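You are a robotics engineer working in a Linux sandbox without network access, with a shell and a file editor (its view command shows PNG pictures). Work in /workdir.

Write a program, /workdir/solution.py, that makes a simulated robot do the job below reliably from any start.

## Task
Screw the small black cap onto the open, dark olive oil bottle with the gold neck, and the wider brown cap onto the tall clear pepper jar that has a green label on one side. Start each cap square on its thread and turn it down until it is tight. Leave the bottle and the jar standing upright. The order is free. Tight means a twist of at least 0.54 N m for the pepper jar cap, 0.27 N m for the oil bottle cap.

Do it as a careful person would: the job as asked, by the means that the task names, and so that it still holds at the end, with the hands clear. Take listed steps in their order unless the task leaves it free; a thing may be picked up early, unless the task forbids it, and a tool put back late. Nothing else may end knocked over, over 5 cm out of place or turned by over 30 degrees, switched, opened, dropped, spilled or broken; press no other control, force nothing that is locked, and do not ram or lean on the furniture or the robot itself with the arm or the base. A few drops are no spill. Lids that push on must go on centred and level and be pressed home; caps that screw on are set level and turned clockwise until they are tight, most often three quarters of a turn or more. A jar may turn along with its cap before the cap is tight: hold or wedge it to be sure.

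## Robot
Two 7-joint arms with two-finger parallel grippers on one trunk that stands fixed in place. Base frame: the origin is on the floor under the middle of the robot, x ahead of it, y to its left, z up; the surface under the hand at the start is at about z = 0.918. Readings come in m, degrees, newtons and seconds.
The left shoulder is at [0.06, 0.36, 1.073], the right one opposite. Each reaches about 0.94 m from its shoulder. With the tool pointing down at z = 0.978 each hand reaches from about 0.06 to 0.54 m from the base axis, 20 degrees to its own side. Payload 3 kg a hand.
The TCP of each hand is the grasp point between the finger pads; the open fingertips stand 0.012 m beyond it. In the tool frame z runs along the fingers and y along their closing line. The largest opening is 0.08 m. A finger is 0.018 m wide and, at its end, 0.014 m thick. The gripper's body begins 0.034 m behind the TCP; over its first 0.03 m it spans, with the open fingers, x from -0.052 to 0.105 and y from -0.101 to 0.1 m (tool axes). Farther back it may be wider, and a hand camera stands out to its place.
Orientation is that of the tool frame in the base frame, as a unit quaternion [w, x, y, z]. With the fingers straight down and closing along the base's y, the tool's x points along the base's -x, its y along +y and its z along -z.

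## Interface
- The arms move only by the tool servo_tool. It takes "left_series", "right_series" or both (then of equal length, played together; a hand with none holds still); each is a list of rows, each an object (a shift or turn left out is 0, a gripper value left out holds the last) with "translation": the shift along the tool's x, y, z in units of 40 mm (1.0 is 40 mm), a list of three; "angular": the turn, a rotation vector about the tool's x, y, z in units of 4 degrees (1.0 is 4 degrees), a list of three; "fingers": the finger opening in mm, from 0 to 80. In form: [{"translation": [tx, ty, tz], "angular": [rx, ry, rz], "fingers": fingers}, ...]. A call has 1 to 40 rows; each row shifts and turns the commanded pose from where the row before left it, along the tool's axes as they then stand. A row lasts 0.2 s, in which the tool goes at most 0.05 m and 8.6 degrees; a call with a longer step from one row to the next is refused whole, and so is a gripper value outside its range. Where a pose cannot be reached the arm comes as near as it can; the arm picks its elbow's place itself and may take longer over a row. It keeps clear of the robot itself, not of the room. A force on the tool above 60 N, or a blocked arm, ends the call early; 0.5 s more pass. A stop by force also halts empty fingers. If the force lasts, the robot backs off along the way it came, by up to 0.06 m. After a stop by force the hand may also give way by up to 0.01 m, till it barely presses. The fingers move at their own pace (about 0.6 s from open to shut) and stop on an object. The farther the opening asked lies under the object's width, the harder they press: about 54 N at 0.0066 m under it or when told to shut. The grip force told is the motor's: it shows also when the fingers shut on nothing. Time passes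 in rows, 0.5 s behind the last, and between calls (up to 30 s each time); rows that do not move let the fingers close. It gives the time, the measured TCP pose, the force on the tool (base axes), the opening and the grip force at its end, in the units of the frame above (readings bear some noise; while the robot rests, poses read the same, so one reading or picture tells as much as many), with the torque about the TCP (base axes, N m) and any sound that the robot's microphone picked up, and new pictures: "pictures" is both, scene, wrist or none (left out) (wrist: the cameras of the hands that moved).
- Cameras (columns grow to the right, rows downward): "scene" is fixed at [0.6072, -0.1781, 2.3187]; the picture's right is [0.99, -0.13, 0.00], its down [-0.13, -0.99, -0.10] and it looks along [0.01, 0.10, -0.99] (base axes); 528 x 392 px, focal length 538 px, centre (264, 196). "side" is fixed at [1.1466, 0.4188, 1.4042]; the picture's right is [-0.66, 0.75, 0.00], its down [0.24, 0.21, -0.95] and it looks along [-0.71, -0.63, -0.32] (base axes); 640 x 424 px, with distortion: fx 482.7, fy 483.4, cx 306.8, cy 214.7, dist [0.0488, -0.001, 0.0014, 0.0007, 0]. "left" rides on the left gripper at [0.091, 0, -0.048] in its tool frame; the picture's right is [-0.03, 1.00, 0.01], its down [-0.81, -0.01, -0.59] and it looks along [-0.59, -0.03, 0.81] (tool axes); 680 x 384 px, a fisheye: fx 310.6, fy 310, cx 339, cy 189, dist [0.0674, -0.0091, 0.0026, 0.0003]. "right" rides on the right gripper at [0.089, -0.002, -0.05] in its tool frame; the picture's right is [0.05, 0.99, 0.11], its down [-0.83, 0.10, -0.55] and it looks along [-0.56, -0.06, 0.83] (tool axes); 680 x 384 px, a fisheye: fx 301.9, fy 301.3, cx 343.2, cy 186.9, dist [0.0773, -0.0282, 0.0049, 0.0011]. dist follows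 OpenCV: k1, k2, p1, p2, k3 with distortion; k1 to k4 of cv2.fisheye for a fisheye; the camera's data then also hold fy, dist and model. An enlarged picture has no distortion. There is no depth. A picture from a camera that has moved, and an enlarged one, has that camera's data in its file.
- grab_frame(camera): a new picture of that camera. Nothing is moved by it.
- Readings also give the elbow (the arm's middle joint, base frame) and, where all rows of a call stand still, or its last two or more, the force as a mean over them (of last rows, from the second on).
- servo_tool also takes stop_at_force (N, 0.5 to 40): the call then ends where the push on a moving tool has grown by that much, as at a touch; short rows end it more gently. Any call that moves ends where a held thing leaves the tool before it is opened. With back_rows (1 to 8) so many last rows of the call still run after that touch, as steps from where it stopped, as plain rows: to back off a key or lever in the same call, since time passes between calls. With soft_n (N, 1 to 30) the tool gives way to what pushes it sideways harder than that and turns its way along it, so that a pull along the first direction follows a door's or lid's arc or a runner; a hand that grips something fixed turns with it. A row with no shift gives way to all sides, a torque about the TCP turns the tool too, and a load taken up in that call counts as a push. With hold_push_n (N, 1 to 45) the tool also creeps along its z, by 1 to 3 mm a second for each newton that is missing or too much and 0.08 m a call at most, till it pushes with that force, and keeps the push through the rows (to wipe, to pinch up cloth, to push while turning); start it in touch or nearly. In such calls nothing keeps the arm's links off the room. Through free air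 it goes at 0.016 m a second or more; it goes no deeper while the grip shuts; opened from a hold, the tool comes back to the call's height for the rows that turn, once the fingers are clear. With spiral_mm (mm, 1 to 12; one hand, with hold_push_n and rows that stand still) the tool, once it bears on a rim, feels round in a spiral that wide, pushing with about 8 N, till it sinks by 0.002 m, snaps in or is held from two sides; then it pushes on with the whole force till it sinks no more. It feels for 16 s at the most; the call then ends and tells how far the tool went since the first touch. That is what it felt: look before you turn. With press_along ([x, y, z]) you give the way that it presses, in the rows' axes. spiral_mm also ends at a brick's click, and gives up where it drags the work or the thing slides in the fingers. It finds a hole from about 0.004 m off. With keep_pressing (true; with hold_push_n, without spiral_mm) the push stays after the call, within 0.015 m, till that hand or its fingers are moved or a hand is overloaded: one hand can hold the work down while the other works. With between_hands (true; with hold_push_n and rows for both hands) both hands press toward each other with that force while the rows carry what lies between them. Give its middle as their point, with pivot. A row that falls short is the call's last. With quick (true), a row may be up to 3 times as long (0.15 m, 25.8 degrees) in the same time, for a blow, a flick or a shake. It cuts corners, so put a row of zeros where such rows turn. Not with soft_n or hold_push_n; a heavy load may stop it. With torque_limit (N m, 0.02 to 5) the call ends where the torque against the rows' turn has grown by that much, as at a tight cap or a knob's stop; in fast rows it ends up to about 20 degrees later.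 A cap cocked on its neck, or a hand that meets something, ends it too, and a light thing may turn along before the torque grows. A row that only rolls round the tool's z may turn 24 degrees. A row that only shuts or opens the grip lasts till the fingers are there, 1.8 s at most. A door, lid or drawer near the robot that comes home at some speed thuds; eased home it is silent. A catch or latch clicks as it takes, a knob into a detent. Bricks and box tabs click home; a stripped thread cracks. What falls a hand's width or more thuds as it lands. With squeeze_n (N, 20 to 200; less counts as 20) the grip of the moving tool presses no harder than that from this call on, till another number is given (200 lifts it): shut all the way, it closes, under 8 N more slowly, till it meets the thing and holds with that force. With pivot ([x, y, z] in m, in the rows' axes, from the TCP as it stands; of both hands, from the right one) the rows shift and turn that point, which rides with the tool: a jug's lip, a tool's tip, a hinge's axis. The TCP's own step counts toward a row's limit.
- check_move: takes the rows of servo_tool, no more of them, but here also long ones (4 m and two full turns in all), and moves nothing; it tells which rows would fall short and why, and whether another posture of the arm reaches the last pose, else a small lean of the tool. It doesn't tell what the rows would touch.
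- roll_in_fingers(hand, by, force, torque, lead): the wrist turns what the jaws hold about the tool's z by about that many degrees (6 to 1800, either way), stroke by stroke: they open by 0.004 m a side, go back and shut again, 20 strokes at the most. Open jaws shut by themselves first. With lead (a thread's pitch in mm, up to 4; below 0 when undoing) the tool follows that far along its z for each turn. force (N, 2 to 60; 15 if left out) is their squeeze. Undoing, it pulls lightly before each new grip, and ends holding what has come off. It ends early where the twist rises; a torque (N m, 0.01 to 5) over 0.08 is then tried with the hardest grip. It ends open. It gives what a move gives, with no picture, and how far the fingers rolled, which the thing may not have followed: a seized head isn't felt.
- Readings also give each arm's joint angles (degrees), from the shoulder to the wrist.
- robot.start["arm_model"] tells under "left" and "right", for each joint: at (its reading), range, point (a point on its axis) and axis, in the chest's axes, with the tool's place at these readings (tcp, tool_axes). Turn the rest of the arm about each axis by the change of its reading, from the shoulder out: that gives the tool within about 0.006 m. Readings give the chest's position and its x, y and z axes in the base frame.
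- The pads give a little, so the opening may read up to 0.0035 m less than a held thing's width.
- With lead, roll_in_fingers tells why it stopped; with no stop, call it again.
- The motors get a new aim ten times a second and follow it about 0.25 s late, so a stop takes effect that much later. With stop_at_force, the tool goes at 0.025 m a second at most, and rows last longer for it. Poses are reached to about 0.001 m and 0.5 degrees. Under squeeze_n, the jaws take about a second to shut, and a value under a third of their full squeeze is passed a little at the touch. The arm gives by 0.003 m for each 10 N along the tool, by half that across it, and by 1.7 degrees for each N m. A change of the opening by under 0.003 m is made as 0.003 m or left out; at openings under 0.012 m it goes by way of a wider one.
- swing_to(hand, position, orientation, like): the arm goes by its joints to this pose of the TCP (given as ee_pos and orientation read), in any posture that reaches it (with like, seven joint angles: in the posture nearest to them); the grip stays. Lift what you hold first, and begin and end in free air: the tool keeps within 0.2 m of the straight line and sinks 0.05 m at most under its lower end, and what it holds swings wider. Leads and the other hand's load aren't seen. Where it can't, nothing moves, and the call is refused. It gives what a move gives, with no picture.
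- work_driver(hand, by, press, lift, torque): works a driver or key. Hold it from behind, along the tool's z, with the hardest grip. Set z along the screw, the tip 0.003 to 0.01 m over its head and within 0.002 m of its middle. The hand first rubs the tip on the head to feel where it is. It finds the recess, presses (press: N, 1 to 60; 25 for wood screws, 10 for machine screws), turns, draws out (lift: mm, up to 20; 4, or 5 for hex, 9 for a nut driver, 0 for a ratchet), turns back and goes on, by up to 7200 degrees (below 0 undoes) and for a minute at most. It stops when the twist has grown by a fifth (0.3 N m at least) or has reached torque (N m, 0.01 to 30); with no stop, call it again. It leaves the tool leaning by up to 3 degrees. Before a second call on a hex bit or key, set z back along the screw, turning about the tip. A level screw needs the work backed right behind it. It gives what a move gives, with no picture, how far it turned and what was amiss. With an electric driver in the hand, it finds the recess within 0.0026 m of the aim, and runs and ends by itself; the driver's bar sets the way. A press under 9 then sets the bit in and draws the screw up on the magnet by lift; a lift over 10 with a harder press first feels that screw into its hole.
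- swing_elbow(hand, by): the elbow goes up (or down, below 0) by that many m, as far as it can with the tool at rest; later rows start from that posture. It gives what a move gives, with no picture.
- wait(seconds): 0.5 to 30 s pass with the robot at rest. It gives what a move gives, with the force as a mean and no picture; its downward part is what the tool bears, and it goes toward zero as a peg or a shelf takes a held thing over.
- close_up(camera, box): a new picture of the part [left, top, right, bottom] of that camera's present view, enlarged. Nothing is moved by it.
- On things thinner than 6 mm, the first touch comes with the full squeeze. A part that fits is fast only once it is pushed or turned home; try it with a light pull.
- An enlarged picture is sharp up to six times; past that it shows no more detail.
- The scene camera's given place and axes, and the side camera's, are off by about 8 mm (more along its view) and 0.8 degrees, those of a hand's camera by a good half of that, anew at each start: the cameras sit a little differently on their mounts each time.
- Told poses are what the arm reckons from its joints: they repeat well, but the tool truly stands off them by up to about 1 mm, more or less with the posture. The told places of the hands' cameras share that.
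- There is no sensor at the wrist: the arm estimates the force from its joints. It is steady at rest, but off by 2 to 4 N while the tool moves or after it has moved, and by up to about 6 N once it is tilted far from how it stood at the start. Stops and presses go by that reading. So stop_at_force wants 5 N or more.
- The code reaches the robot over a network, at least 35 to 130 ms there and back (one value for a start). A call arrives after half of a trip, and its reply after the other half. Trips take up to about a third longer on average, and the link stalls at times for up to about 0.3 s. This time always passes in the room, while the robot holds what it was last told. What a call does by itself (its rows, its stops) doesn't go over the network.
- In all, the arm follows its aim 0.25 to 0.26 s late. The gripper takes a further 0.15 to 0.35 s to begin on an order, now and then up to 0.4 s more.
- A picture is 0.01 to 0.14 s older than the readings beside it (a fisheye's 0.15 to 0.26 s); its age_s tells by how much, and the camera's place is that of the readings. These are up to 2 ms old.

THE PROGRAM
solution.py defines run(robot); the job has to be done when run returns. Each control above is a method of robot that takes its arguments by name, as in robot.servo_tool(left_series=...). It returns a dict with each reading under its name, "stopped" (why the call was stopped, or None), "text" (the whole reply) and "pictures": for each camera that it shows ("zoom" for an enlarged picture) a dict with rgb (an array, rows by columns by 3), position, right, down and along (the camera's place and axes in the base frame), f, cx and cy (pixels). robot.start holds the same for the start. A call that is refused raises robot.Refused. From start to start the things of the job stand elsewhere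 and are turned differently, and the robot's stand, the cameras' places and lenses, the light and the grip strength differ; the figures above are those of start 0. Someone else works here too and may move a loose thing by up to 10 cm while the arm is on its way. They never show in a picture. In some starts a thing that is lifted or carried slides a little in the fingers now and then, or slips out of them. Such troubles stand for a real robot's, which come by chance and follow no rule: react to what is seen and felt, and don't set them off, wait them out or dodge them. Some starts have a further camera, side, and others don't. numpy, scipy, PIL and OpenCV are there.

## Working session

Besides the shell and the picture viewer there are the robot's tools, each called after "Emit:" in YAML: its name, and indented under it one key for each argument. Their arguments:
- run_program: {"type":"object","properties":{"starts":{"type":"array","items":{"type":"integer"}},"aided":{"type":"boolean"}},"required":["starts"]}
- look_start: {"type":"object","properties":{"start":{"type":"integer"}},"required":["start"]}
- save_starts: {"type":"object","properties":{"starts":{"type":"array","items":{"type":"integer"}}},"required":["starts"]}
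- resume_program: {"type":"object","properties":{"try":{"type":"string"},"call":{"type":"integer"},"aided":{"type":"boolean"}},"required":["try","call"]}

Start 0 reads:
t: 0.0
left_ee_pos: [0.5167, 0.1591, 1.3006]
left_orientation: [-0.001, 0.0, 1.0, 0.0]
left_ft_force: [0.0, 0.0, 0.0]
left_torque: [0.0, 0.0, 0.0]
left_finger_gap: 0.0799
left_gripper_force: 0.1
left_joint angles: [15.7, -8.7, 7.1, 94.5, 1.1, 94.3, 22.8]
left_elbow: [0.089, 0.341, 1.3978]
right_ee_pos: [0.4362, -0.2125, 1.3413]
right_orientation: [0.0, 0.0, 1.0, 0.0]
right_ft_force: [0.0, 0.0, 0.0]
right_torque: [0.0, 0.0, 0.0]
right_finger_gap: 0.0799
right_gripper_force: 0.1
right_joint angles: [10.5, -23.1, 7.8, 102.2, 3.1, 100.7, 18.3]
right_elbow: [0.0101, -0.3579, 1.3961]
chest position: [0.0001, 0.0001, 1.0731]
chest axes: [[1.0, 0.0, 0.0], [0.0, 1.0, 0.0], [0.0, 0.0, 1.0]]
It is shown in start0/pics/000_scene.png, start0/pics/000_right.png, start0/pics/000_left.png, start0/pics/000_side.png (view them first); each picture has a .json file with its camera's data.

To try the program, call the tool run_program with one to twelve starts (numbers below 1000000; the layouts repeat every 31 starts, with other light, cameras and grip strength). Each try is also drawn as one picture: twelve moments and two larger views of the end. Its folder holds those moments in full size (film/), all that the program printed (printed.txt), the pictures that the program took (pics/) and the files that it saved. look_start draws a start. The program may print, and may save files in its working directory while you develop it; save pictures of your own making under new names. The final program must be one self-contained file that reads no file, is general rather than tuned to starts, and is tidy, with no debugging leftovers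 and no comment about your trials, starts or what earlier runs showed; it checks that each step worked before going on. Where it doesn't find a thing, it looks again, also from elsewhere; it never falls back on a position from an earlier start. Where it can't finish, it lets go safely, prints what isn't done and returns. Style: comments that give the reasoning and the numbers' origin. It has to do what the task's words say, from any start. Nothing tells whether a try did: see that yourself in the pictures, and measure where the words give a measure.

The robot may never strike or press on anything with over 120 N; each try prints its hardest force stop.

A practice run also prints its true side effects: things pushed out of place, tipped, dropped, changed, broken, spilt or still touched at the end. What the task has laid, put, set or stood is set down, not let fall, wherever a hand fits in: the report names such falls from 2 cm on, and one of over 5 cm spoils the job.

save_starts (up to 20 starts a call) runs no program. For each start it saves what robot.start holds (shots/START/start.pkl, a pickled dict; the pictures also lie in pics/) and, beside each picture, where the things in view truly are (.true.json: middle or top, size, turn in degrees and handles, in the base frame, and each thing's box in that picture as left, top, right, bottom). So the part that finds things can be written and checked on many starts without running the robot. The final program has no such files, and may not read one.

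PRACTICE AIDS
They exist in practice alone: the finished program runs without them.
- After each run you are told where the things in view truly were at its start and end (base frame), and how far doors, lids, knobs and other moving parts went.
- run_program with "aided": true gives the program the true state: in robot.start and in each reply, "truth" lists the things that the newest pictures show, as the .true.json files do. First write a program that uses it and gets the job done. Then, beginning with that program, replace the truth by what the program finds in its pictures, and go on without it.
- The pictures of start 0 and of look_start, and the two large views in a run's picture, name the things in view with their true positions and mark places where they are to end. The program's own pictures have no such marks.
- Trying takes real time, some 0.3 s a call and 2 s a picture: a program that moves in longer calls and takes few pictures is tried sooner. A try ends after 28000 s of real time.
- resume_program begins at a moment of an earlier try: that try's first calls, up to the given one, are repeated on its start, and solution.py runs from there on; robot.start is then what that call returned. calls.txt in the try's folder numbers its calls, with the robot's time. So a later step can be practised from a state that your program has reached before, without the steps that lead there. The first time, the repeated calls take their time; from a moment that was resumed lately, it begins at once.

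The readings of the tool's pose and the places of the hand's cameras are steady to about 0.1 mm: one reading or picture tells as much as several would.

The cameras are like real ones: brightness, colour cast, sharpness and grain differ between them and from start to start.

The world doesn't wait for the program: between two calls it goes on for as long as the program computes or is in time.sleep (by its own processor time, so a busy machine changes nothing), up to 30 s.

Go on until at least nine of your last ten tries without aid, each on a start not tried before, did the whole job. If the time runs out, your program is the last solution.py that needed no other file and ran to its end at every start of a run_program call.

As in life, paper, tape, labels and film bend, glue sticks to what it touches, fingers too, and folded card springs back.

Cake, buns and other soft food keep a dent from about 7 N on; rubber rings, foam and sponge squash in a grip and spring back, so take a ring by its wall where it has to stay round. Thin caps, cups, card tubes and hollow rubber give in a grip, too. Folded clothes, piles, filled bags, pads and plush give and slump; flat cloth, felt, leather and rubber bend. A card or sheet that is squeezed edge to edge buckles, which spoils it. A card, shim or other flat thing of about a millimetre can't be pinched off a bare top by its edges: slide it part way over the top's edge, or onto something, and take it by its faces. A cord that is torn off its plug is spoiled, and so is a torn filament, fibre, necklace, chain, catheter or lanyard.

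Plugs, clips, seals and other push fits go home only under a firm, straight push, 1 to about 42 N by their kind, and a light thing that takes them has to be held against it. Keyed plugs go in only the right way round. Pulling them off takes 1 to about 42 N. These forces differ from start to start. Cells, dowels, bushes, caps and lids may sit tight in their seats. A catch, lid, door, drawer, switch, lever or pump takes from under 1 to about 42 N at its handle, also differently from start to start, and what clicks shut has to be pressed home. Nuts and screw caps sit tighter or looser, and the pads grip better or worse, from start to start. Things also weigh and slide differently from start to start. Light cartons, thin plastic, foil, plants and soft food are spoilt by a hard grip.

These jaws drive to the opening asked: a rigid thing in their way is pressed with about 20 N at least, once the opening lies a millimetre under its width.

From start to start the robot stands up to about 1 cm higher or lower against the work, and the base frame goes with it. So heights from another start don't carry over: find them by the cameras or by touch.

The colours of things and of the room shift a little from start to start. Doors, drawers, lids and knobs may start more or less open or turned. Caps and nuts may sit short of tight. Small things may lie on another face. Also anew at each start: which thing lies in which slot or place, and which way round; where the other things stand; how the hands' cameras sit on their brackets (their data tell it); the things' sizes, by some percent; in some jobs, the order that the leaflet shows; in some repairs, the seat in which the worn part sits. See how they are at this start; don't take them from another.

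```bash
cd /workdir; ls -laR . | head -50; for f in start0/pics/*.json; do echo $f; cat $f; echo; done; nproc; python -c "import cv2, scipy, numpy; print(cv2.__version__, scipy.__version__, numpy.__version__)"
```

```text
.:
total 16
drwxr-xr-x  4 agent agent 4096 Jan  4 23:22 .
drwxr-xr-x 22 root  root  4096 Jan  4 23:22 ..
drwxr-xr-x  2 agent agent 4096 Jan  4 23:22 pics
drwxr-xr-x  3 agent agent 4096 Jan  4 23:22 start0

./pics:
total 8
drwxr-xr-x 2 agent agent 4096 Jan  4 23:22 .
drwxr-xr-x 4 agent agent 4096 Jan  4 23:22 ..

./start0:
total 12
drwxr-xr-x 3 agent agent 4096 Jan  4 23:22 .
drwxr-xr-x 4 agent agent 4096 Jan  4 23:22 ..
drwxr-xr-x 2 agent agent 4096 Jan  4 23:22 pics

./start0/pics:
total 1376
drwxr-xr-x 2 agent agent   4096 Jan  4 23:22 .
drwxr-xr-x 3 agent agent   4096 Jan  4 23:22 ..
-rw-r--r-- 1 agent agent    276 Jan  1  1970 000_left.json
-rw-r--r-- 1 agent agent 310305 Jan  1  1970 000_left.png
-rw-r--r-- 1 agent agent    277 Jan  1  1970 000_right.json
-rw-r--r-- 1 agent agent 410463 Jan  1  1970 000_right.png
-rw-r--r-- 1 agent agent    198 Jan  1  1970 000_scene.json
-rw-r--r-- 1 agent agent 324219 Jan  1  1970 000_scene.png
-rw-r--r-- 1 agent agent    275 Jan  1  1970 000_side.json
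-rw-r--r-- 1 agent agent 330785 Jan  1  1970 000_side.png
start0/pics/000_left.json
{"position": [0.4251, 0.1599, 1.3482], "right": [0.0275, 0.9995, -0.0139], "down": [0.8107, -0.0142, 0.5853], "along": [0.5848, -0.0272, -0.8108], "f": 310.6, "cx": 339.0, "cy": 189.0, "fy": 310.0, "dist": [0.0674, -0.0091, 0.0026, 0.0003], "model": "fisheye", "age_s": 0.228}
start0/pics/000_right.json
{"position": [0.3465, -0.2146, 1.3913], "right": [-0.0484, 0.9931, -0.1068], "down": [0.8302, 0.0995, 0.5486], "along": [0.5554, -0.0621, -0.8292], "f": 301.9, "cx": 343.2, "cy": 186.9, "fy": 301.3, "dist": [0.0773, -0.0282, 0.0049, 0.0011], "model": "fisheye", "age_s": 0.229}
start0/pics/000_scene.json
{"position": [0.6072, -0.1781, 2.3187], "right": [0.9919, -0.1267, 0.0], "down": [-0.1261, -0.9867, -0.1025], "along": [0.013, 0.1016, -0.9947], "f": 538.5, "cx": 264.0, "cy": 196.0, "age_s": 0.029}
start0/pics/000_side.json
{"position": [1.1466, 0.4188, 1.4042], "right": [-0.6643, 0.7475, 0.0], "down": [0.2391, 0.2125, -0.9474], "along": [-0.7082, -0.6294, -0.3199], "f": 482.7, "cx": 306.8, "cy": 214.7, "fy": 483.4, "dist": [0.0488, -0.001, 0.0014, 0.0007, 0], "model": "radial", "age_s": 0.032}
2
4.12.0 1.16.1 2.3.5
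```

View /workdir/start0/pics/000_scene.png

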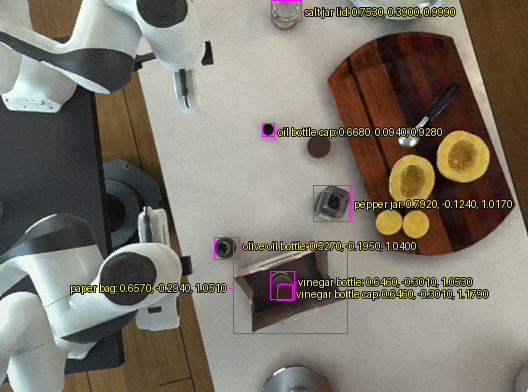

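View /workdir/start0/pics/000_right.png

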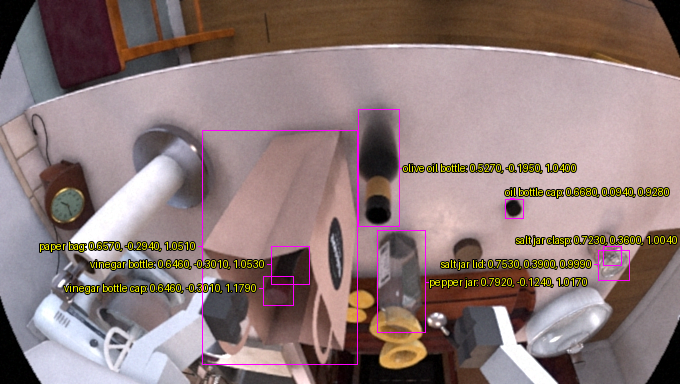

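View /workdir/start0/pics/000_left.png

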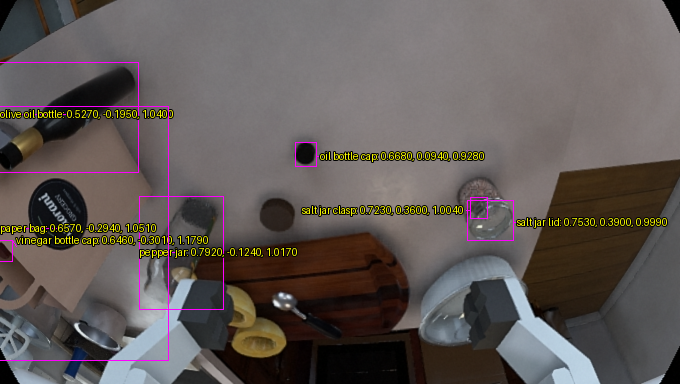

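View /workdir/start0/pics/000_side.png

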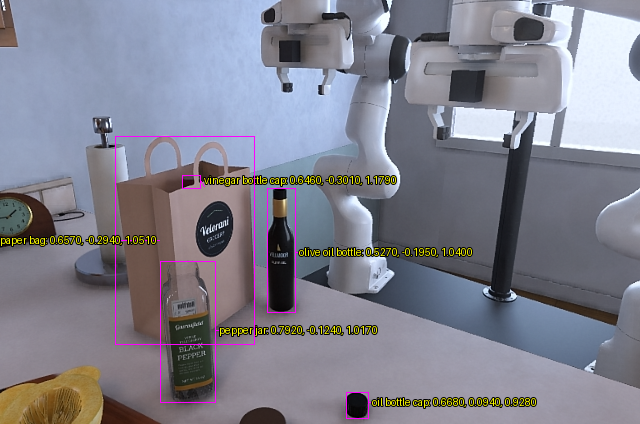

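Emit:
save_starts:
  starts: [0,1,2,3,4,5,6,7,8,9,10,11,12,13,14,15,16,17,18,19]

```text
shots/0: start.pkl, pics/000_scene.true.json, pics/000_right.true.json, pics/000_left.true.json, pics/000_side.true.json
shots/1: start.pkl, pics/000_scene.true.json, pics/000_right.true.json, pics/000_left.true.json, pics/000_side.true.json
shots/2: start.pkl, pics/000_scene.true.json, pics/000_right.true.json, pics/000_left.true.json, pics/000_side.true.json
shots/3: start.pkl, pics/000_scene.true.json, pics/000_right.true.json, pics/000_left.true.json, pics/000_side.true.json
shots/4: start.pkl, pics/000_scene.true.json, pics/000_right.true.json, pics/000_left.true.json, pics/000_side.true.json
shots/5: start.pkl, pics/000_scene.true.json, pics/000_right.true.json, pics/000_left.true.json, pics/000_side.true.json
shots/6: start.pkl, pics/000_scene.true.json, pics/000_right.true.json, pics/000_left.true.json, pics/000_side.true.json
shots/7: start.pkl, pics/000_scene.true.json, pics/000_right.true.json, pics/000_left.true.json, pics/000_side.true.json
shots/8: start.pkl, pics/000_scene.true.json, pics/000_right.true.json, pics/000_left.true.json, pics/000_side.true.json
shots/9: start.pkl, pics/000_scene.true.json, pics/000_right.true.json, pics/000_left.true.json, pics/000_side.true.json
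shots/10: start.pkl, pics/000_scene.true.json, pics/000_right.true.json, pics/000_left.true.json, pics/000_side.true.json
shots/11: start.pkl, pics/000_scene.true.json, pics/000_right.true.json, pics/000_left.true.json, pics/000_side.true.json
shots/12: start.pkl, pics/000_scene.true.json, pics/000_right.true.json, pics/000_left.true.json, pics/000_side.true.json
shots/13: start.pkl, pics/000_scene.true.json, pics/000_right.true.json, pics/000_left.true.json, pics/000_side.true.json
shots/14: start.pkl, pics/000_scene.true.json, pics/000_right.true.json, pics/000_left.true.json, pics/000_side.true.json
shots/15: start.pkl, pics/000_scene.true.json, pics/000_right.true.json, pics/000_left.true.json, pics/000_side.true.json
shots/16: start.pkl, pics/000_scene.true.json, pics/000_right.true.json, pics/000_left.true.json, pics/000_side.true.json
shots/17: start.pkl, pics/000_scene.true.json, pics/000_right.true.json, pics/000_left.true.json, pics/000_side.true.json
shots/18: start.pkl, pics/000_scene.true.json, pics/000_right.true.json, pics/000_left.true.json, pics/000_side.true.json
shots/19: start.pkl, pics/000_scene.true.json, pics/000_right.true.json, pics/000_left.true.json, pics/000_side.true.json
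```

```bash
cd /workdir; ls -R shots/0 shots/1; for f in shots/0/pics/*.true.json; do echo $f; cat $f; echo; done; python -c "
import pickle
d=pickle.load(open('shots/0/start.pkl','rb'))
for k,v in d.items():
    if k=='pictures':
        for c,p in v.items(): print(c,{a:(b if a!='rgb' else b.shape) for a,b in p.items()})
    else: print(k,repr(v))
"
```

```text
shots/0:
pics
start.pkl

shots/0/pics:
000_left.json
000_left.png
000_left.true.json
000_right.json
000_right.png
000_right.true.json
000_scene.json
000_scene.png
000_scene.true.json
000_side.json
000_side.png
000_side.true.json

shots/1:
pics
start.pkl

shots/1/pics:
000_left.json
000_left.png
000_left.true.json
000_right.json
000_right.png
000_right.true.json
000_scene.json
000_scene.png
000_scene.true.json
000_side.json
000_side.png
000_side.true.json
shots/0/pics/000_left.true.json
{"time_s": 0.0, "things": [{"name": "olive oil bottle", "centre": [0.527, -0.195, 1.04], "size": [0.052, 0.052, 0.243], "yaw": 125.0, "tilt": 0, "foot_top_z": [0.918, 1.161], "box": [-4, 62, 138, 172]}, {"name": "pepper jar", "centre": [0.792, -0.124, 1.017], "size": [0.064, 0.072, 0.197], "yaw": 151.0, "tilt": 0, "foot_top_z": [0.918, 1.115], "box": [139, 196, 223, 309]}, {"name": "vinegar bottle cap", "centre": [0.646, -0.301, 1.179], "size": [0.031, 0.03, 0.019], "yaw": -153.0, "tilt": 0, "foot_top_z": [1.169, 1.189], "box": [-7, 240, 12, 261]}, {"name": "paper bag", "centre": [0.657, -0.294, 1.051], "corners": [[0.764, -0.328, 1.197], [0.742, -0.22, 0.919], [0.55, -0.26, 0.919], [0.572, -0.367, 1.197]], "top_z": 1.261, "box": [-39, 106, 168, 360]}, {"name": "vinegar bottle", "centre": [0.646, -0.301, 1.053], "size": [0.052, 0.052, 0.265], "yaw": -153.0, "tilt": 0, "foot_top_z": [0.92, 1.185]}, {"name": "oil bottle cap", "centre":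 [0.668, 0.094, 0.928], "size": [0.031, 0.03, 0.019], "yaw": -32.0, "tilt": 0, "foot_top_z": [0.918, 0.937], "box": [295, 142, 316, 166]}, {"name": "salt jar clasp", "centre": [0.723, 0.36, 1.004], "handles": [[0.72, 0.357, 1.018]], "moves": "turns", "axis": [0.7, -0.71, 0.0], "pivot": [0.723, 0.36, 0.98], "now": 0.0, "shut_open": [0.0, 100.0], "box": [470, 197, 487, 218]}, {"name": "salt jar lid", "centre": [0.753, 0.39, 0.999], "handles": [[0.732, 0.369, 0.999]], "moves": "turns", "axis": [-0.7, 0.71, 0.0], "pivot": [0.784, 0.42, 0.992], "now": -0.0, "shut_open": [0.0, 125.0], "box": [467, 200, 513, 240]}]}
shots/0/pics/000_right.true.json
{"time_s": 0.0, "things": [{"name": "olive oil bottle", "centre": [0.527, -0.195, 1.04], "size": [0.052, 0.052, 0.243], "yaw": 125.0, "tilt": 0, "foot_top_z": [0.918, 1.161], "box": [358, 109, 399, 226]}, {"name": "pepper jar", "centre": [0.792, -0.124, 1.017], "size": [0.064, 0.072, 0.197], "yaw": 151.0, "tilt": 0, "foot_top_z": [0.918, 1.115], "box": [377, 230, 425, 332]}, {"name": "vinegar bottle cap", "centre": [0.646, -0.301, 1.179], "size": [0.031, 0.03, 0.019], "yaw": -153.0, "tilt": 0, "foot_top_z": [1.169, 1.189], "box": [263, 276, 293, 305]}, {"name": "paper bag", "centre": [0.657, -0.294, 1.051], "corners": [[0.764, -0.328, 1.197], [0.742, -0.22, 0.919], [0.55, -0.26, 0.919], [0.572, -0.367, 1.197]], "top_z": 1.261, "box": [202, 130, 357, 364]}, {"name": "vinegar bottle", "centre": [0.646, -0.301, 1.053], "size": [0.052, 0.052, 0.265], "yaw": -153.0, "tilt": 0, "foot_top_z": [0.92, 1.185], "box": [271, 246, 309, 284]}, {"name": "oil bottle cap", "centre": [0.668, 0.094, 0.928], "size": [0.031, 0.03, 0.019], "yaw": -32.0, "tilt": 0, "foot_top_z": [0.918, 0.937], "box": [505, 199, 523, 218]}, {"name": "salt jar clasp", "centre":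 [0.723, 0.36, 1.004], "handles": [[0.72, 0.357, 1.018]], "moves": "turns", "axis": [0.7, -0.71, 0.0], "pivot": [0.723, 0.36, 0.98], "now": 0.0, "shut_open": [0.0, 100.0], "box": [603, 246, 621, 265]}, {"name": "salt jar lid", "centre": [0.753, 0.39, 0.999], "handles": [[0.732, 0.369, 0.999]], "moves": "turns", "axis": [-0.7, 0.71, 0.0], "pivot": [0.784, 0.42, 0.992], "now": -0.0, "shut_open": [0.0, 125.0], "box": [598, 250, 629, 280]}]}
shots/0/pics/000_scene.true.json
{"time_s": 0.0, "things": [{"name": "olive oil bottle", "centre": [0.527, -0.195, 1.04], "size": [0.052, 0.052, 0.243], "yaw": 125.0, "tilt": 0, "foot_top_z": [0.918, 1.161], "box": [214, 237, 239, 259]}, {"name": "pepper jar", "centre": [0.792, -0.124, 1.017], "size": [0.064, 0.072, 0.197], "yaw": 151.0, "tilt": 0, "foot_top_z": [0.918, 1.115], "box": [313, 185, 350, 221]}, {"name": "vinegar bottle cap", "centre": [0.646, -0.301, 1.179], "size": [0.031, 0.03, 0.019], "yaw": -153.0, "tilt": 0, "foot_top_z": [1.169, 1.189], "box": [277, 284, 292, 300]}, {"name": "paper bag", "centre": [0.657, -0.294, 1.051], "corners": [[0.764, -0.328, 1.197], [0.742, -0.22, 0.919], [0.55, -0.26, 0.919], [0.572, -0.367, 1.197]], "top_z": 1.261, "box": [233, 243, 347, 333]}, {"name": "vinegar bottle", "centre": [0.646, -0.301, 1.053], "size": [0.052, 0.052, 0.265], "yaw": -153.0, "tilt": 0, "foot_top_z": [0.92, 1.185], "box": [270, 271, 294, 299]}, {"name": "oil bottle cap", "centre": [0.668, 0.094, 0.928], "size": [0.031, 0.03, 0.019], "yaw": -32.0, "tilt": 0, "foot_top_z": [0.918, 0.937], "box": [262, 123, 274, 136]}, {"name": "salt jar clasp", "centre": [0.723, 0.36, 1.004], "handles": [[0.72, 0.357, 1.018]], "moves": "turns", "axis": [0.7, -0.71, 0.0], "pivot": [0.723, 0.36, 0.98], "now": 0.0, "shut_open": [0.0, 100.0]},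 {"name": "salt jar lid", "centre": [0.753, 0.39, 0.999], "handles": [[0.732, 0.369, 0.999]], "moves": "turns", "axis": [-0.7, 0.71, 0.0], "pivot": [0.784, 0.42, 0.992], "now": -0.0, "shut_open": [0.0, 125.0], "box": [271, 0, 301, 21]}]}
shots/0/pics/000_side.true.json
{"time_s": 0.0, "things": [{"name": "olive oil bottle", "centre": [0.527, -0.195, 1.04], "size": [0.052, 0.052, 0.243], "yaw": 125.0, "tilt": 0, "foot_top_z": [0.918, 1.161], "box": [267, 188, 295, 312]}, {"name": "pepper jar", "centre": [0.792, -0.124, 1.017], "size": [0.064, 0.072, 0.197], "yaw": 151.0, "tilt": 0, "foot_top_z": [0.918, 1.115], "box": [160, 261, 215, 402]}, {"name": "vinegar bottle cap", "centre": [0.646, -0.301, 1.179], "size": [0.031, 0.03, 0.019], "yaw": -153.0, "tilt": 0, "foot_top_z": [1.169, 1.189], "box": [182, 175, 200, 188]}, {"name": "paper bag", "centre": [0.657, -0.294, 1.051], "corners": [[0.764, -0.328, 1.197], [0.742, -0.22, 0.919], [0.55, -0.26, 0.919], [0.572, -0.367, 1.197]], "top_z": 1.261, "box": [115, 136, 254, 344]}, {"name": "vinegar bottle", "centre": [0.646, -0.301, 1.053], "size": [0.052, 0.052, 0.265], "yaw": -153.0, "tilt": 0, "foot_top_z": [0.92, 1.185]}, {"name": "oil bottle cap", "centre": [0.668, 0.094, 0.928], "size": [0.031, 0.03, 0.019], "yaw": -32.0, "tilt": 0, "foot_top_z": [0.918, 0.937], "box": [346, 392, 368, 418]}, {"name": "salt jar clasp", "centre": [0.723, 0.36, 1.004], "handles": [[0.72, 0.357, 1.018]], "moves": "turns", "axis": [0.7, -0.71, 0.0], "pivot": [0.723, 0.36, 0.98], "now": 0.0, "shut_open": [0.0, 100.0]}, {"name": "salt jar lid", "centre": [0.753, 0.39, 0.999], "handles": [[0.732, 0.369, 0.999]], "moves": "turns", "axis": [-0.7, 0.71, 0.0], "pivot": [0.784, 0.42, 0.992], "now": -0.0, "shut_open": [0.0, 125.0]}]}
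stopped None
text 't: 0.0\nleft_ee_pos: [0.5167, 0.1591, 1.3006]\nleft_orientation: [-0.001, 0.0, 1.0, 0.0]\nleft_ft_force: [0.0, 0.0, 0.0]\nleft_torque: [0.0, 0.0, 0.0]\nleft_finger_gap: 0.0799\nleft_gripper_force: 0.1\nleft_joint angles: [15.7, -8.7, 7.1, 94.5, 1.1, 94.3, 22.8]\nleft_elbow: [0.089, 0.341, 1.3978]\nright_ee_pos: [0.4362, -0.2125, 1.3413]\nright_orientation: [0.0, 0.0, 1.0, 0.0]\nright_ft_force: [0.0, 0.0, 0.0]\nright_torque: [0.0, 0.0, 0.0]\nright_finger_gap: 0.0799\nright_gripper_force: 0.1\nright_joint angles: [10.5, -23.1, 7.8, 102.2, 3.1, 100.7, 18.3]\nright_elbow: [0.0101, -0.3579, 1.3961]\nchest position: [0.0001, 0.0001, 1.0731]\nchest axes: [[1.0, 0.0, 0.0], [0.0, 1.0, 0.0], [0.0, 0.0, 1.0]]'
t 0.0
left_ee_pos [0.5167, 0.1591, 1.3006]
left_orientation [-0.001, 0.0, 1.0, 0.0]
left_ft_force [0.0, 0.0, 0.0]
left_torque [0.0, 0.0, 0.0]
left_finger_gap 0.0799
left_gripper_force 0.1
left_joint angles [15.7, -8.7, 7.1, 94.5, 1.1, 94.3, 22.8]
left_elbow [0.089, 0.341, 1.3978]
right_ee_pos [0.4362, -0.2125, 1.3413]
right_orientation [0.0, 0.0, 1.0, 0.0]
right_ft_force [0.0, 0.0, 0.0]
right_torque [0.0, 0.0, 0.0]
right_finger_gap 0.0799
right_gripper_force 0.1
right_joint angles [10.5, -23.1, 7.8, 102.2, 3.1, 100.7, 18.3]
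right_elbow [0.0101, -0.3579, 1.3961]
chest position [0.0001, 0.0001, 1.0731]
chest axes [[1.0, 0.0, 0.0], [0.0, 1.0, 0.0], [0.0, 0.0, 1.0]]
scene {'position': array([ 0.6072, -0.1781,  2.3187]), 'right': array([ 0.9919, -0.1267,  0.    ]), 'down': array([-0.1261, -0.9867, -0.1025]), 'along': array([ 0.013 ,  0.1016, -0.9947]), 'f': 538.5, 'cx': 264.0, 'cy': 196.0, 'age_s': 0.029, 'rgb': (392, 528, 3)}
right {'position': array([ 0.3465, -0.2146,  1.3913]), 'right': array([-0.0484,  0.9931, -0.1068]), 'down': array([0.8302, 0.0995, 0.5486]), 'along': array([ 0.5554, -0.0621, -0.8292]), 'f': 301.9, 'cx': 343.2, 'cy': 186.9, 'fy': 301.3, 'dist': array([ 0.0773, -0.0282,  0.0049,  0.0011]), 'model': 'fisheye', 'age_s': 0.229, 'rgb': (384, 680, 3)}
left {'position': array([0.4251, 0.1599, 1.3482]), 'right': array([ 0.0275,  0.9995, -0.0139]), 'down': array([ 0.8107, -0.0142,  0.5853]), 'along': array([ 0.5848, -0.0272, -0.8108]), 'f': 310.6, 'cx': 339.0, 'cy': 189.0, 'fy': 310.0, 'dist': array([ 0.0674, -0.0091,  0.0026,  0.0003]), 'model': 'fisheye', 'age_s': 0.228, 'rgb': (384, 680, 3)}
side {'position': array([1.1466, 0.4188, 1.4042]), 'right': array([-0.6643,  0.7475,  0.    ]), 'down': array([ 0.2391,  0.2125, -0.9474]), 'along': array([-0.7082, -0.6294, -0.3199]), 'f': 482.7, 'cx': 306.8, 'cy': 214.7, 'fy': 483.4, 'dist': array([ 0.0488, -0.001 ,  0.0014,  0.0007,  0.    ]), 'model': 'radial', 'age_s': 0.032, 'rgb': (424, 640, 3)}
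arm_model {'left': {'at': [15.74, -8.69, 7.12, 94.45, 1.08, 94.27, 22.84], 'range': [[-164.0, 164.0], [-99.0, 99.0], [-164.0, 164.0], [6.0, 174.0], [-164.0, 164.0], [-33.0, 179.0], [-209.0, 119.0]], 'point': [[0.06, 0.36, 0.0], [0.06, 0.36, 0.0], [0.0141, 0.3729, 0.3124], [0.0892, 0.3411, 0.3247], [0.436, 0.1933, 0.4349], [0.436, 0.1933, 0.4349], [0.5169, 0.1591, 0.3277]], 'axis': [[0.0, 0.0, -1.0], [0.2713, 0.9625, 0.0], [0.1454, -0.041, -0.9885], [0.3872, 0.9218, 0.0187], [-0.919, 0.3875, -0.0726], [0.3885, 0.9215, -0.0001], [0.0018, -0.0007, 1.0]], 'slides': [False, False, False, False, False, False, False], 'tcp': [0.5167, 0.1592, 0.2277], 'tool_axes': [[-1.0, 0.0004, 0.0018], [0.0004, 1.0, 0.0007], [-0.0018, 0.0007, -1.0]]}, 'right': {'at': [10.5, -23.09, 7.78, 102.15, 3.14, 100.7, 18.25], 'range': [[-164.0, 164.0], [-99.0, 99.0], [-164.0, 164.0], [6.0, 174.0], [-164.0, 164.0], [-33.0, 179.0], [-209.0, 119.0]], 'point': [[0.06, -0.36, 0.0], [0.06, -0.36, 0.0], [-0.0618, -0.3826, 0.2907], [0.0101, -0.3579, 0.3227], [0.3524, -0.2403, 0.4751], [0.3524, -0.2403, 0.4751], [0.436, -0.2127, 0.3682]], 'axis': [[0.0, 0.0, 1.0], [-0.1823, 0.9832, 0.0], [-0.3855, -0.0715, 0.9199], [-0.3031, 0.9515, -0.0531], [0.9331, 0.3076, 0.1861], [-0.3132, 0.9497, 0.0007], [0.0002, 0.0008, -1.0]], 'slides': [False, False, False, False, False, False, False], 'tcp': [0.436, -0.2126, 0.2682], 'tool_axes': [[-1.0, 0.0, -0.0002], [0.0, 1.0, 0.0007], [0.0002, 0.0008, -1.0]]}}
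```

Emit:
save_starts:
  starts: [20,21,22,23,24,25,26,27,28,29,30,31,32,33,34,35,36,37,38,39]

```text
shots/20: start.pkl, pics/000_scene.true.json, pics/000_right.true.json, pics/000_left.true.json, pics/000_side.true.json
shots/21: start.pkl, pics/000_scene.true.json, pics/000_right.true.json, pics/000_left.true.json, pics/000_side.true.json
shots/22: start.pkl, pics/000_scene.true.json, pics/000_right.true.json, pics/000_left.true.json, pics/000_side.true.json
shots/23: start.pkl, pics/000_scene.true.json, pics/000_right.true.json, pics/000_left.true.json, pics/000_side.true.json
shots/24: start.pkl, pics/000_scene.true.json, pics/000_right.true.json, pics/000_left.true.json, pics/000_side.true.json
shots/25: start.pkl, pics/000_scene.true.json, pics/000_right.true.json, pics/000_left.true.json, pics/000_side.true.json
shots/26: start.pkl, pics/000_scene.true.json, pics/000_right.true.json, pics/000_left.true.json, pics/000_side.true.json
shots/27: start.pkl, pics/000_scene.true.json, pics/000_right.true.json, pics/000_left.true.json, pics/000_side.true.json
shots/28: start.pkl, pics/000_scene.true.json, pics/000_right.true.json, pics/000_left.true.json, pics/000_side.true.json
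shots/29: start.pkl, pics/000_scene.true.json, pics/000_right.true.json, pics/000_left.true.json, pics/000_side.true.json
shots/30: start.pkl, pics/000_scene.true.json, pics/000_right.true.json, pics/000_left.true.json, pics/000_side.true.json
shots/31: start.pkl, pics/000_scene.true.json, pics/000_right.true.json, pics/000_left.true.json, pics/000_side.true.json
shots/32: start.pkl, pics/000_scene.true.json, pics/000_right.true.json, pics/000_left.true.json, pics/000_side.true.json
shots/33: start.pkl, pics/000_scene.true.json, pics/000_right.true.json, pics/000_left.true.json, pics/000_side.true.json
shots/34: start.pkl, pics/000_scene.true.json, pics/000_right.true.json, pics/000_left.true.json, pics/000_side.true.json
shots/35: start.pkl, pics/000_scene.true.json, pics/000_right.true.json, pics/000_left.true.json, pics/000_side.true.json
shots/36: start.pkl, pics/000_scene.true.json, pics/000_right.true.json, pics/000_left.true.json, pics/000_side.true.json
shots/37: start.pkl, pics/000_scene.true.json, pics/000_right.true.json, pics/000_left.true.json, pics/000_side.true.json
shots/38: start.pkl, pics/000_scene.true.json, pics/000_right.true.json, pics/000_left.true.json, pics/000_side.true.json
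shots/39: start.pkl, pics/000_scene.true.json, pics/000_right.true.json, pics/000_left.true.json, pics/000_side.true.json
```

```bash
cd /workdir; mkdir -p dev out; cat > dev/sheet.py <<'E'
import sys,pickle,cv2,numpy as np,json,glob
def sheet(ims,cols,path):
    h=max(i.shape[0] for i in ims); w=max(i.shape[1] for i in ims)
    rows=(len(ims)+cols-1)//cols
    S=np.zeros((rows*h,cols*w,3),np.uint8)
    for k,i in enumerate(ims):
        if i.ndim==2: i=np.dstack([i]*3)
        S[k//cols*h:k//cols*h+i.shape[0],k%cols*w:k%cols*w+i.shape[1]]=i
    cv2.imwrite(path,S[...,::-1])
def load(s): return pickle.load(open(f'/workdir/shots/{s}/start.pkl','rb'))
def truth(s):
    T={}
    for f in glob.glob(f'/workdir/shots/{s}/pics/*.true.json'):
        for t in json.load(open(f))['things']: T[t['name']]=t
    return T
if __name__=='__main__':
    cam=sys.argv[1]; ss=eval(sys.argv[2]); ims=[]
    for s in ss:
        d=load(s)
        if cam in d['pictures']:
            im=d['pictures'][cam]['rgb'].copy(); cv2.putText(im,str(s),(5,20),0,0.7,(255,0,0),2); ims.append(im)
    sheet(ims,int(sys.argv[3]),sys.argv[4])
E
python dev/sheet.py scene "range(0,12)" 3 out/a.png
cd dev; python -c "
from sheet import *
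for s in range(20):
    T=truth(s); d=load(s)
    print(s,list(d['pictures']),d['left_ee_pos'],d['right_ee_pos'],d['pictures']['scene']['position'],d['pictures']['scene']['rgb'].shape,d['pictures']['left']['rgb'].shape)
    for n,t in T.items():
        if 'salt' in n or 'vinegar' in n: continue
        print('   ',n,t['centre'],t.get('size'),t.get('yaw'),t.get('tilt'),t.get('foot_top_z'))
"
```

```text
0 ['scene', 'right', 'left', 'side'] [0.5167, 0.1591, 1.3006] [0.4362, -0.2125, 1.3413] [ 0.6072 -0.1781  2.3187] (392, 528, 3) (384, 680, 3)
    olive oil bottle [0.527, -0.195, 1.04] [0.052, 0.052, 0.243] 125.0 0 [0.918, 1.161]
    pepper jar [0.792, -0.124, 1.017] [0.064, 0.072, 0.197] 151.0 0 [0.918, 1.115]
    paper bag [0.657, -0.294, 1.051] None None None None
    oil bottle cap [0.668, 0.094, 0.928] [0.031, 0.03, 0.019] -32.0 0 [0.918, 0.937]
1 ['scene', 'right', 'left', 'side'] [0.5119, 0.2506, 1.3141] [0.4548, -0.1692, 1.3816] [ 0.5049 -0.1194  1.9435] (392, 528, 3) (384, 680, 3)
    olive oil bottle [0.433, 0.085, 1.026] [0.052, 0.052, 0.243] 43.0 0 [0.904, 1.147]
    pepper jar [0.676, -0.071, 1.003] [0.064, 0.072, 0.197] 0.0 0 [0.904, 1.101]
    paper bag [0.564, -0.216, 1.037] None None None None
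    oil bottle cap [0.616, 0.168, 0.914] [0.031, 0.03, 0.019] -102.0 0 [0.904, 0.923]
2 ['scene', 'right', 'left', 'side'] [0.4501, 0.1816, 1.3701] [0.5251, -0.32, 1.3845] [ 0.4764 -0.21    2.3087] (392, 528, 3) (384, 680, 3)
    olive oil bottle [0.452, -0.061, 1.029] [0.052, 0.052, 0.243] 130.0 0 [0.908, 1.151]
    pepper jar [0.603, -0.095, 1.006] [0.064, 0.072, 0.197] -32.0 0 [0.908, 1.105]
    paper bag [0.599, -0.296, 1.04] None None None None
    paper towel roll [0.491, -0.62, 1.085] [0.079, 0.079, 0.3] -160.0 0 [0.935, 1.235]
3 ['scene', 'right', 'left', 'side'] [0.4534, 0.1724, 1.315] [0.5286, -0.2558, 1.3261] [ 0.6148 -0.182   1.9024] (392, 528, 3) (384, 680, 3)
    olive oil bottle [0.386, -0.099, 1.026] [0.052, 0.052, 0.243] -124.0 0 [0.905, 1.148]
    pepper jar [0.519, -0.039, 1.003] [0.064, 0.072, 0.197] 14.0 0 [0.905, 1.102]
    paper bag [0.481, -0.305, 1.038] None None None None
    paper towel roll [0.401, -0.527, 1.085] [0.077, 0.077, 0.301] -123.0 0 [0.934, 1.236]
    oil bottle cap [0.564, 0.1, 0.914] [0.031, 0.03, 0.019] -86.0 0 [0.905, 0.924]
    squash end [0.756, -0.198, 0.955] [0.065, 0.063, 0.021] -163.0 0 [0.945, 0.966]
4 ['scene', 'right', 'left', 'side'] [0.4062, 0.2655, 1.3836] [0.4018, -0.0832, 1.3991] [0.8478 0.3275 2.0401] (392, 528, 3) (384, 680, 3)
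    olive oil bottle [0.96, 0.197, 1.045] [0.052, 0.052, 0.243] 11.0 0 [0.924, 1.167]
    pepper jar [0.737, 0.361, 1.022] [0.064, 0.072, 0.197] -131.0 0 [0.924, 1.121]
    squash half [0.546, 0.218, 0.997] [0.122, 0.108, 0.066] 61.0 0 [0.964, 1.029]
    squash end [0.549, 0.324, 0.974] [0.07, 0.066, 0.021] 51.0 0 [0.964, 0.985]
    ice cream scoop [0.451, 0.062, 0.979] [0.213, 0.049, 0.031] 37.0 0 [0.963, 0.995]
5 ['scene', 'right', 'left', 'side'] [0.4728, 0.1045, 1.3638] [0.543, -0.3642, 1.281] [ 0.7452 -0.1694  1.971 ] (392, 528, 3) (384, 680, 3)
    olive oil bottle [0.367, -0.061, 1.028] [0.052, 0.052, 0.243] 81.0 0 [0.906, 1.149]
    pepper jar [0.719, -0.171, 1.005] [0.064, 0.072, 0.197] -169.0 0 [0.906, 1.103]
    paper bag [0.542, -0.306, 1.039] None None None None
    paper towel roll [0.474, -0.576, 1.079] [0.074, 0.074, 0.292] -88.0 0 [0.933, 1.225]
    paper towel stand [0.473, -0.575, 1.078] [0.177, 0.177, 0.344] -58.0 0 [0.906, 1.251]
    squash end [0.834, -0.262, 0.957] [0.063, 0.063, 0.021] -176.0 0 [0.946, 0.967]
6 ['scene', 'right', 'left', 'side'] [0.4533, 0.1733, 1.3969] [0.4741, -0.218, 1.2993] [ 0.6836 -0.1629  1.8731] (392, 528, 3) (384, 680, 3)
    olive oil bottle [0.471, -0.044, 1.039] [0.052, 0.052, 0.243] -28.0 0 [0.918, 1.161]
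    pepper jar [0.593, -0.141, 1.016] [0.064, 0.072, 0.197] -112.0 0 [0.918, 1.115]
    paper bag [0.533, -0.27, 1.05] None None None None
    paper towel roll [0.496, -0.489, 1.092] [0.072, 0.072, 0.292] -158.0 0 [0.947, 1.238]
    paper towel stand [0.497, -0.489, 1.101] [0.186, 0.186, 0.366] -128.0 0 [0.918, 1.284]
7 ['scene', 'right', 'left', 'side'] [0.4067, 0.4446, 1.3039] [0.4089, -0.0275, 1.3335] [0.695  0.4912 2.054 ] (392, 528, 3) (384, 680, 3)
    olive oil bottle [0.944, 0.227, 1.034] [0.052, 0.052, 0.243] 149.0 0 [0.912, 1.155]
    pepper jar [0.644, 0.594, 1.011] [0.064, 0.072, 0.197] -82.0 0 [0.912, 1.109]
    squash end [0.564, 0.376, 0.962] [0.068, 0.062, 0.02] 16.0 0 [0.952, 0.972]
    squash half [0.369, 0.245, 0.989] [0.125, 0.118, 0.075] 58.0 0 [0.952, 1.027]
    ice cream scoop [0.416, 0.123, 0.967] [0.213, 0.049, 0.031] 40.0 0 [0.952, 0.983]
    glass lid [0.458, -0.301, 1.02] [0.296, 0.218, 0.066] -174.0 0 [0.987, 1.053]
    carving board [0.442, 0.184, 0.932] [0.588, 0.344, 0.04] 100.0 0 [0.912, 0.952]
8 ['scene', 'right', 'left', 'side'] [0.3884, 0.4895, 1.3761] [0.4852, 0.0071, 1.2956] [0.6951 0.5547 2.3079] (392, 528, 3) (384, 680, 3)
    olive oil bottle [0.692, 0.548, 1.031] [0.052, 0.052, 0.243] -20.0 0 [0.909, 1.152]
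    pepper jar [0.808, 0.311, 1.008] [0.064, 0.072, 0.197] 36.0 0 [0.909, 1.106]
    glass lid [0.445, -0.212, 1.013] [0.284, 0.21, 0.063] -166.0 0 [0.981, 1.045]
    ice cream scoop [0.399, 0.188, 0.965] [0.213, 0.049, 0.031] 37.0 0 [0.949, 0.98]
    casserole dish [0.445, -0.212, 0.948] [0.281, 0.209, 0.077] -166.0 0 [0.909, 0.986]
    squash half [0.495, 0.344, 0.983] [0.125, 0.115, 0.067] 60.0 0 [0.949, 1.016]
    squash end [0.498, 0.45, 0.96] [0.068, 0.064, 0.021] 50.0 0 [0.949, 0.971]
    carving board [0.429, 0.247, 0.929] [0.588, 0.344, 0.04] 97.0 0 [0.909, 0.949]
9 ['scene', 'right', 'left', 'side'] [0.5531, 0.1909, 1.2986] [0.5266, -0.3377, 1.2971] [ 0.5398 -0.0074  1.9441] (392, 528, 3) (384, 680, 3)
    olive oil bottle [0.494, -0.048, 1.036] [0.052, 0.052, 0.243] 112.0 0 [0.915, 1.158]
    pepper jar [0.575, -0.154, 1.013] [0.064, 0.072, 0.197] 46.0 0 [0.915, 1.112]
    paper bag [0.525, -0.307, 1.048] None None None None
    paper towel roll [0.473, -0.54, 1.089] [0.079, 0.079, 0.292] 180.0 0 [0.943, 1.235]
    paper towel stand [0.473, -0.539, 1.097] [0.202, 0.202, 0.364] -150.0 0 [0.915, 1.279]
    oil bottle cap [0.618, 0.016, 0.924] [0.031, 0.03, 0.019] -132.0 0 [0.915, 0.934]
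    squash end [0.816, -0.256, 0.965] [0.064, 0.063, 0.021] -174.0 0 [0.955, 0.976]
    pepper jar cap [0.698, -0.023, 0.927] [0.062, 0.061, 0.024] -153.0 0 [0.915, 0.939]
10 ['scene', 'right', 'left', 'side'] [0.4213, 0.3064, 1.3338] [0.4746, -0.1019, 1.3477] [0.9351 0.1236 1.9417] (392, 528, 3) (384, 680, 3)
    olive oil bottle [0.916, 0.109, 1.031] [0.052, 0.052, 0.243] -40.0 0 [0.91, 1.153]
    pepper jar [0.826, 0.23, 1.008] [0.064, 0.072, 0.197] -146.0 0 [0.91, 1.107]
11 ['scene', 'right', 'left', 'side'] [0.4858, 0.2323, 1.3738] [0.445, -0.1929, 1.3829] [ 0.6381 -0.1265  1.9712] (392, 528, 3) (384, 680, 3)
    olive oil bottle [0.585, -0.133, 1.042] [0.052, 0.052, 0.243] -47.0 0 [0.92, 1.163]
    pepper jar [0.672, -0.027, 1.019] [0.064, 0.072, 0.197] 13.0 0 [0.92, 1.117]
    paper bag [0.732, -0.197, 1.053] None None None None
12 ['scene', 'right', 'left', 'side'] [0.4005, 0.2738, 1.3668] [0.4688, -0.1238, 1.3635] [0.89   0.1862 1.9326] (392, 528, 3) (384, 680, 3)
    olive oil bottle [0.835, 0.192, 1.036] [0.052, 0.052, 0.243] 105.0 0 [0.914, 1.157]
    pepper jar [0.734, 0.198, 1.013] [0.064, 0.072, 0.197] 143.0 0 [0.914, 1.111]
    squash half [0.533, 0.191, 0.987] [0.129, 0.107, 0.065] 57.0 0 [0.954, 1.019]
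    squash end [0.605, 0.274, 0.964] [0.065, 0.062, 0.02] 9.0 0 [0.954, 0.974]
    ice cream scoop [0.428, 0.041, 0.97] [0.213, 0.049, 0.031] 33.0 0 [0.954, 0.986]
    glass lid [0.462, -0.373, 1.018] [0.283, 0.209, 0.063] -145.0 0 [0.986, 1.049]
13 ['scene', 'right', 'left', 'side'] [0.4692, 0.122, 1.3669] [0.5088, -0.302, 1.3678] [0.5175 0.0092 2.0041] (392, 528, 3) (384, 680, 3)
    olive oil bottle [0.493, -0.042, 1.027] [0.052, 0.052, 0.243] -114.0 0 [0.905, 1.148]
    pepper jar [0.62, -0.121, 1.004] [0.064, 0.072, 0.197] 61.0 0 [0.905, 1.102]
    paper bag [0.605, -0.307, 1.038] None None None None
    paper towel roll [0.562, -0.518, 1.077] [0.073, 0.073, 0.29] -163.0 0 [0.932, 1.222]
14 ['scene', 'right', 'left', 'side'] [0.4529, 0.3109, 1.2853] [0.5351, -0.1222, 1.323] [0.8295 0.4169 1.9361] (392, 528, 3) (384, 680, 3)
    olive oil bottle [0.882, 0.143, 1.028] [0.052, 0.052, 0.243] 12.0 0 [0.907, 1.15]
    pepper jar [0.746, 0.445, 1.005] [0.064, 0.072, 0.197] -88.0 0 [0.907, 1.104]
    squash half [0.396, 0.186, 0.985] [0.121, 0.122, 0.076] 51.0 0 [0.947, 1.022]
    squash end [0.605, 0.292, 0.956] [0.064, 0.061, 0.02] 9.0 0 [0.947, 0.966]
    carving board [0.461, 0.117, 0.927] [0.588, 0.344, 0.04] 93.0 0 [0.907, 0.947]
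    glass lid [0.403, -0.363, 1.018] [0.305, 0.225, 0.068] -174.0 0 [0.984, 1.052]
    ice cream scoop [0.427, 0.06, 0.962] [0.213, 0.049, 0.031] 33.0 0 [0.946, 0.978]
15 ['scene', 'right', 'left', 'side'] [0.5622, 0.2787, 1.3404] [0.5734, -0.2998, 1.3455] [0.5138 0.0497 1.9844] (392, 528, 3) (384, 680, 3)
    olive oil bottle [0.47, 0.003, 1.043] [0.052, 0.052, 0.243] 20.0 0 [0.922, 1.165]
    pepper jar [0.581, -0.041, 1.02] [0.064, 0.072, 0.197] -132.0 0 [0.922, 1.119]
    paper bag [0.56, -0.348, 1.054] None None None None
    paper towel roll [0.491, -0.644, 1.099] [0.079, 0.079, 0.294] -79.0 0 [0.951, 1.246]
16 ['scene', 'right', 'left', 'side'] [0.4607, 0.1514, 1.3887] [0.4766, -0.2562, 1.3274] [ 0.4118 -0.097   1.9694] (392, 528, 3) (384, 680, 3)
    olive oil bottle [0.412, -0.103, 1.028] [0.052, 0.052, 0.243] -120.0 0 [0.907, 1.15]
    pepper jar [0.541, -0.017, 1.005] [0.064, 0.072, 0.197] 36.0 0 [0.907, 1.104]
    paper bag [0.541, -0.205, 1.039] None None None None
    paper towel roll [0.472, -0.451, 1.08] [0.069, 0.069, 0.294] -109.0 0 [0.933, 1.227]
    paper towel stand [0.472, -0.45, 1.073] [0.18, 0.18, 0.332] -79.0 0 [0.907, 1.239]
17 ['scene', 'right', 'left', 'side'] [0.5644, 0.2034, 1.3284] [0.4657, -0.137, 1.3402] [ 0.7015 -0.1424  2.2972] (392, 528, 3) (384, 680, 3)
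    olive oil bottle [0.726, -0.16, 1.032] [0.052, 0.052, 0.243] -154.0 0 [0.91, 1.153]
    pepper jar [0.857, 0.029, 1.009] [0.064, 0.072, 0.197] -46.0 0 [0.91, 1.107]
18 ['scene', 'right', 'left', 'side'] [0.522, 0.4128, 1.3121] [0.4792, -0.0749, 1.2936] [0.6581 0.5107 1.9709] (392, 528, 3) (384, 680, 3)
    olive oil bottle [0.887, 0.155, 1.038] [0.052, 0.052, 0.243] -142.0 0 [0.916, 1.159]
    pepper jar [0.752, 0.483, 1.015] [0.064, 0.072, 0.197] -100.0 0 [0.916, 1.113]
    ice cream scoop [0.459, 0.046, 0.972] [0.213, 0.049, 0.031] 36.0 0 [0.956, 0.987]
    squash end [0.624, 0.288, 0.966] [0.067, 0.063, 0.02] 12.0 0 [0.956, 0.976]
    squash half [0.42, 0.17, 0.995] [0.133, 0.117, 0.077] 54.0 0 [0.956, 1.034]
    glass lid [0.458, -0.346, 1.025] [0.299, 0.221, 0.067] 173.0 0 [0.992, 1.059]
    carving board [0.489, 0.105, 0.936] [0.588, 0.344, 0.04] 96.0 0 [0.916, 0.956]
    casserole dish [0.458, -0.346, 0.957] [0.295, 0.22, 0.081] 173.0 0 [0.916, 0.997]
19 ['scene', 'right', 'left', 'side'] [0.6052, 0.3165, 1.2838] [0.5543, -0.2355, 1.3174] [ 0.6777 -0.0664  1.9192] (392, 528, 3) (384, 680, 3)
    olive oil bottle [0.583, 0.074, 1.031] [0.052, 0.052, 0.243] 157.0 0 [0.909, 1.152]
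    pepper jar [0.571, -0.105, 1.008] [0.064, 0.072, 0.197] -128.0 0 [0.909, 1.106]
    paper bag [0.568, -0.249, 1.042] None None None None
    paper towel roll [0.473, -0.495, 1.081] [0.081, 0.081, 0.287] -61.0 0 [0.937, 1.224]
    oil bottle cap [0.683, 0.15, 0.919] [0.031, 0.03, 0.019] -76.0 0 [0.909, 0.928]
```

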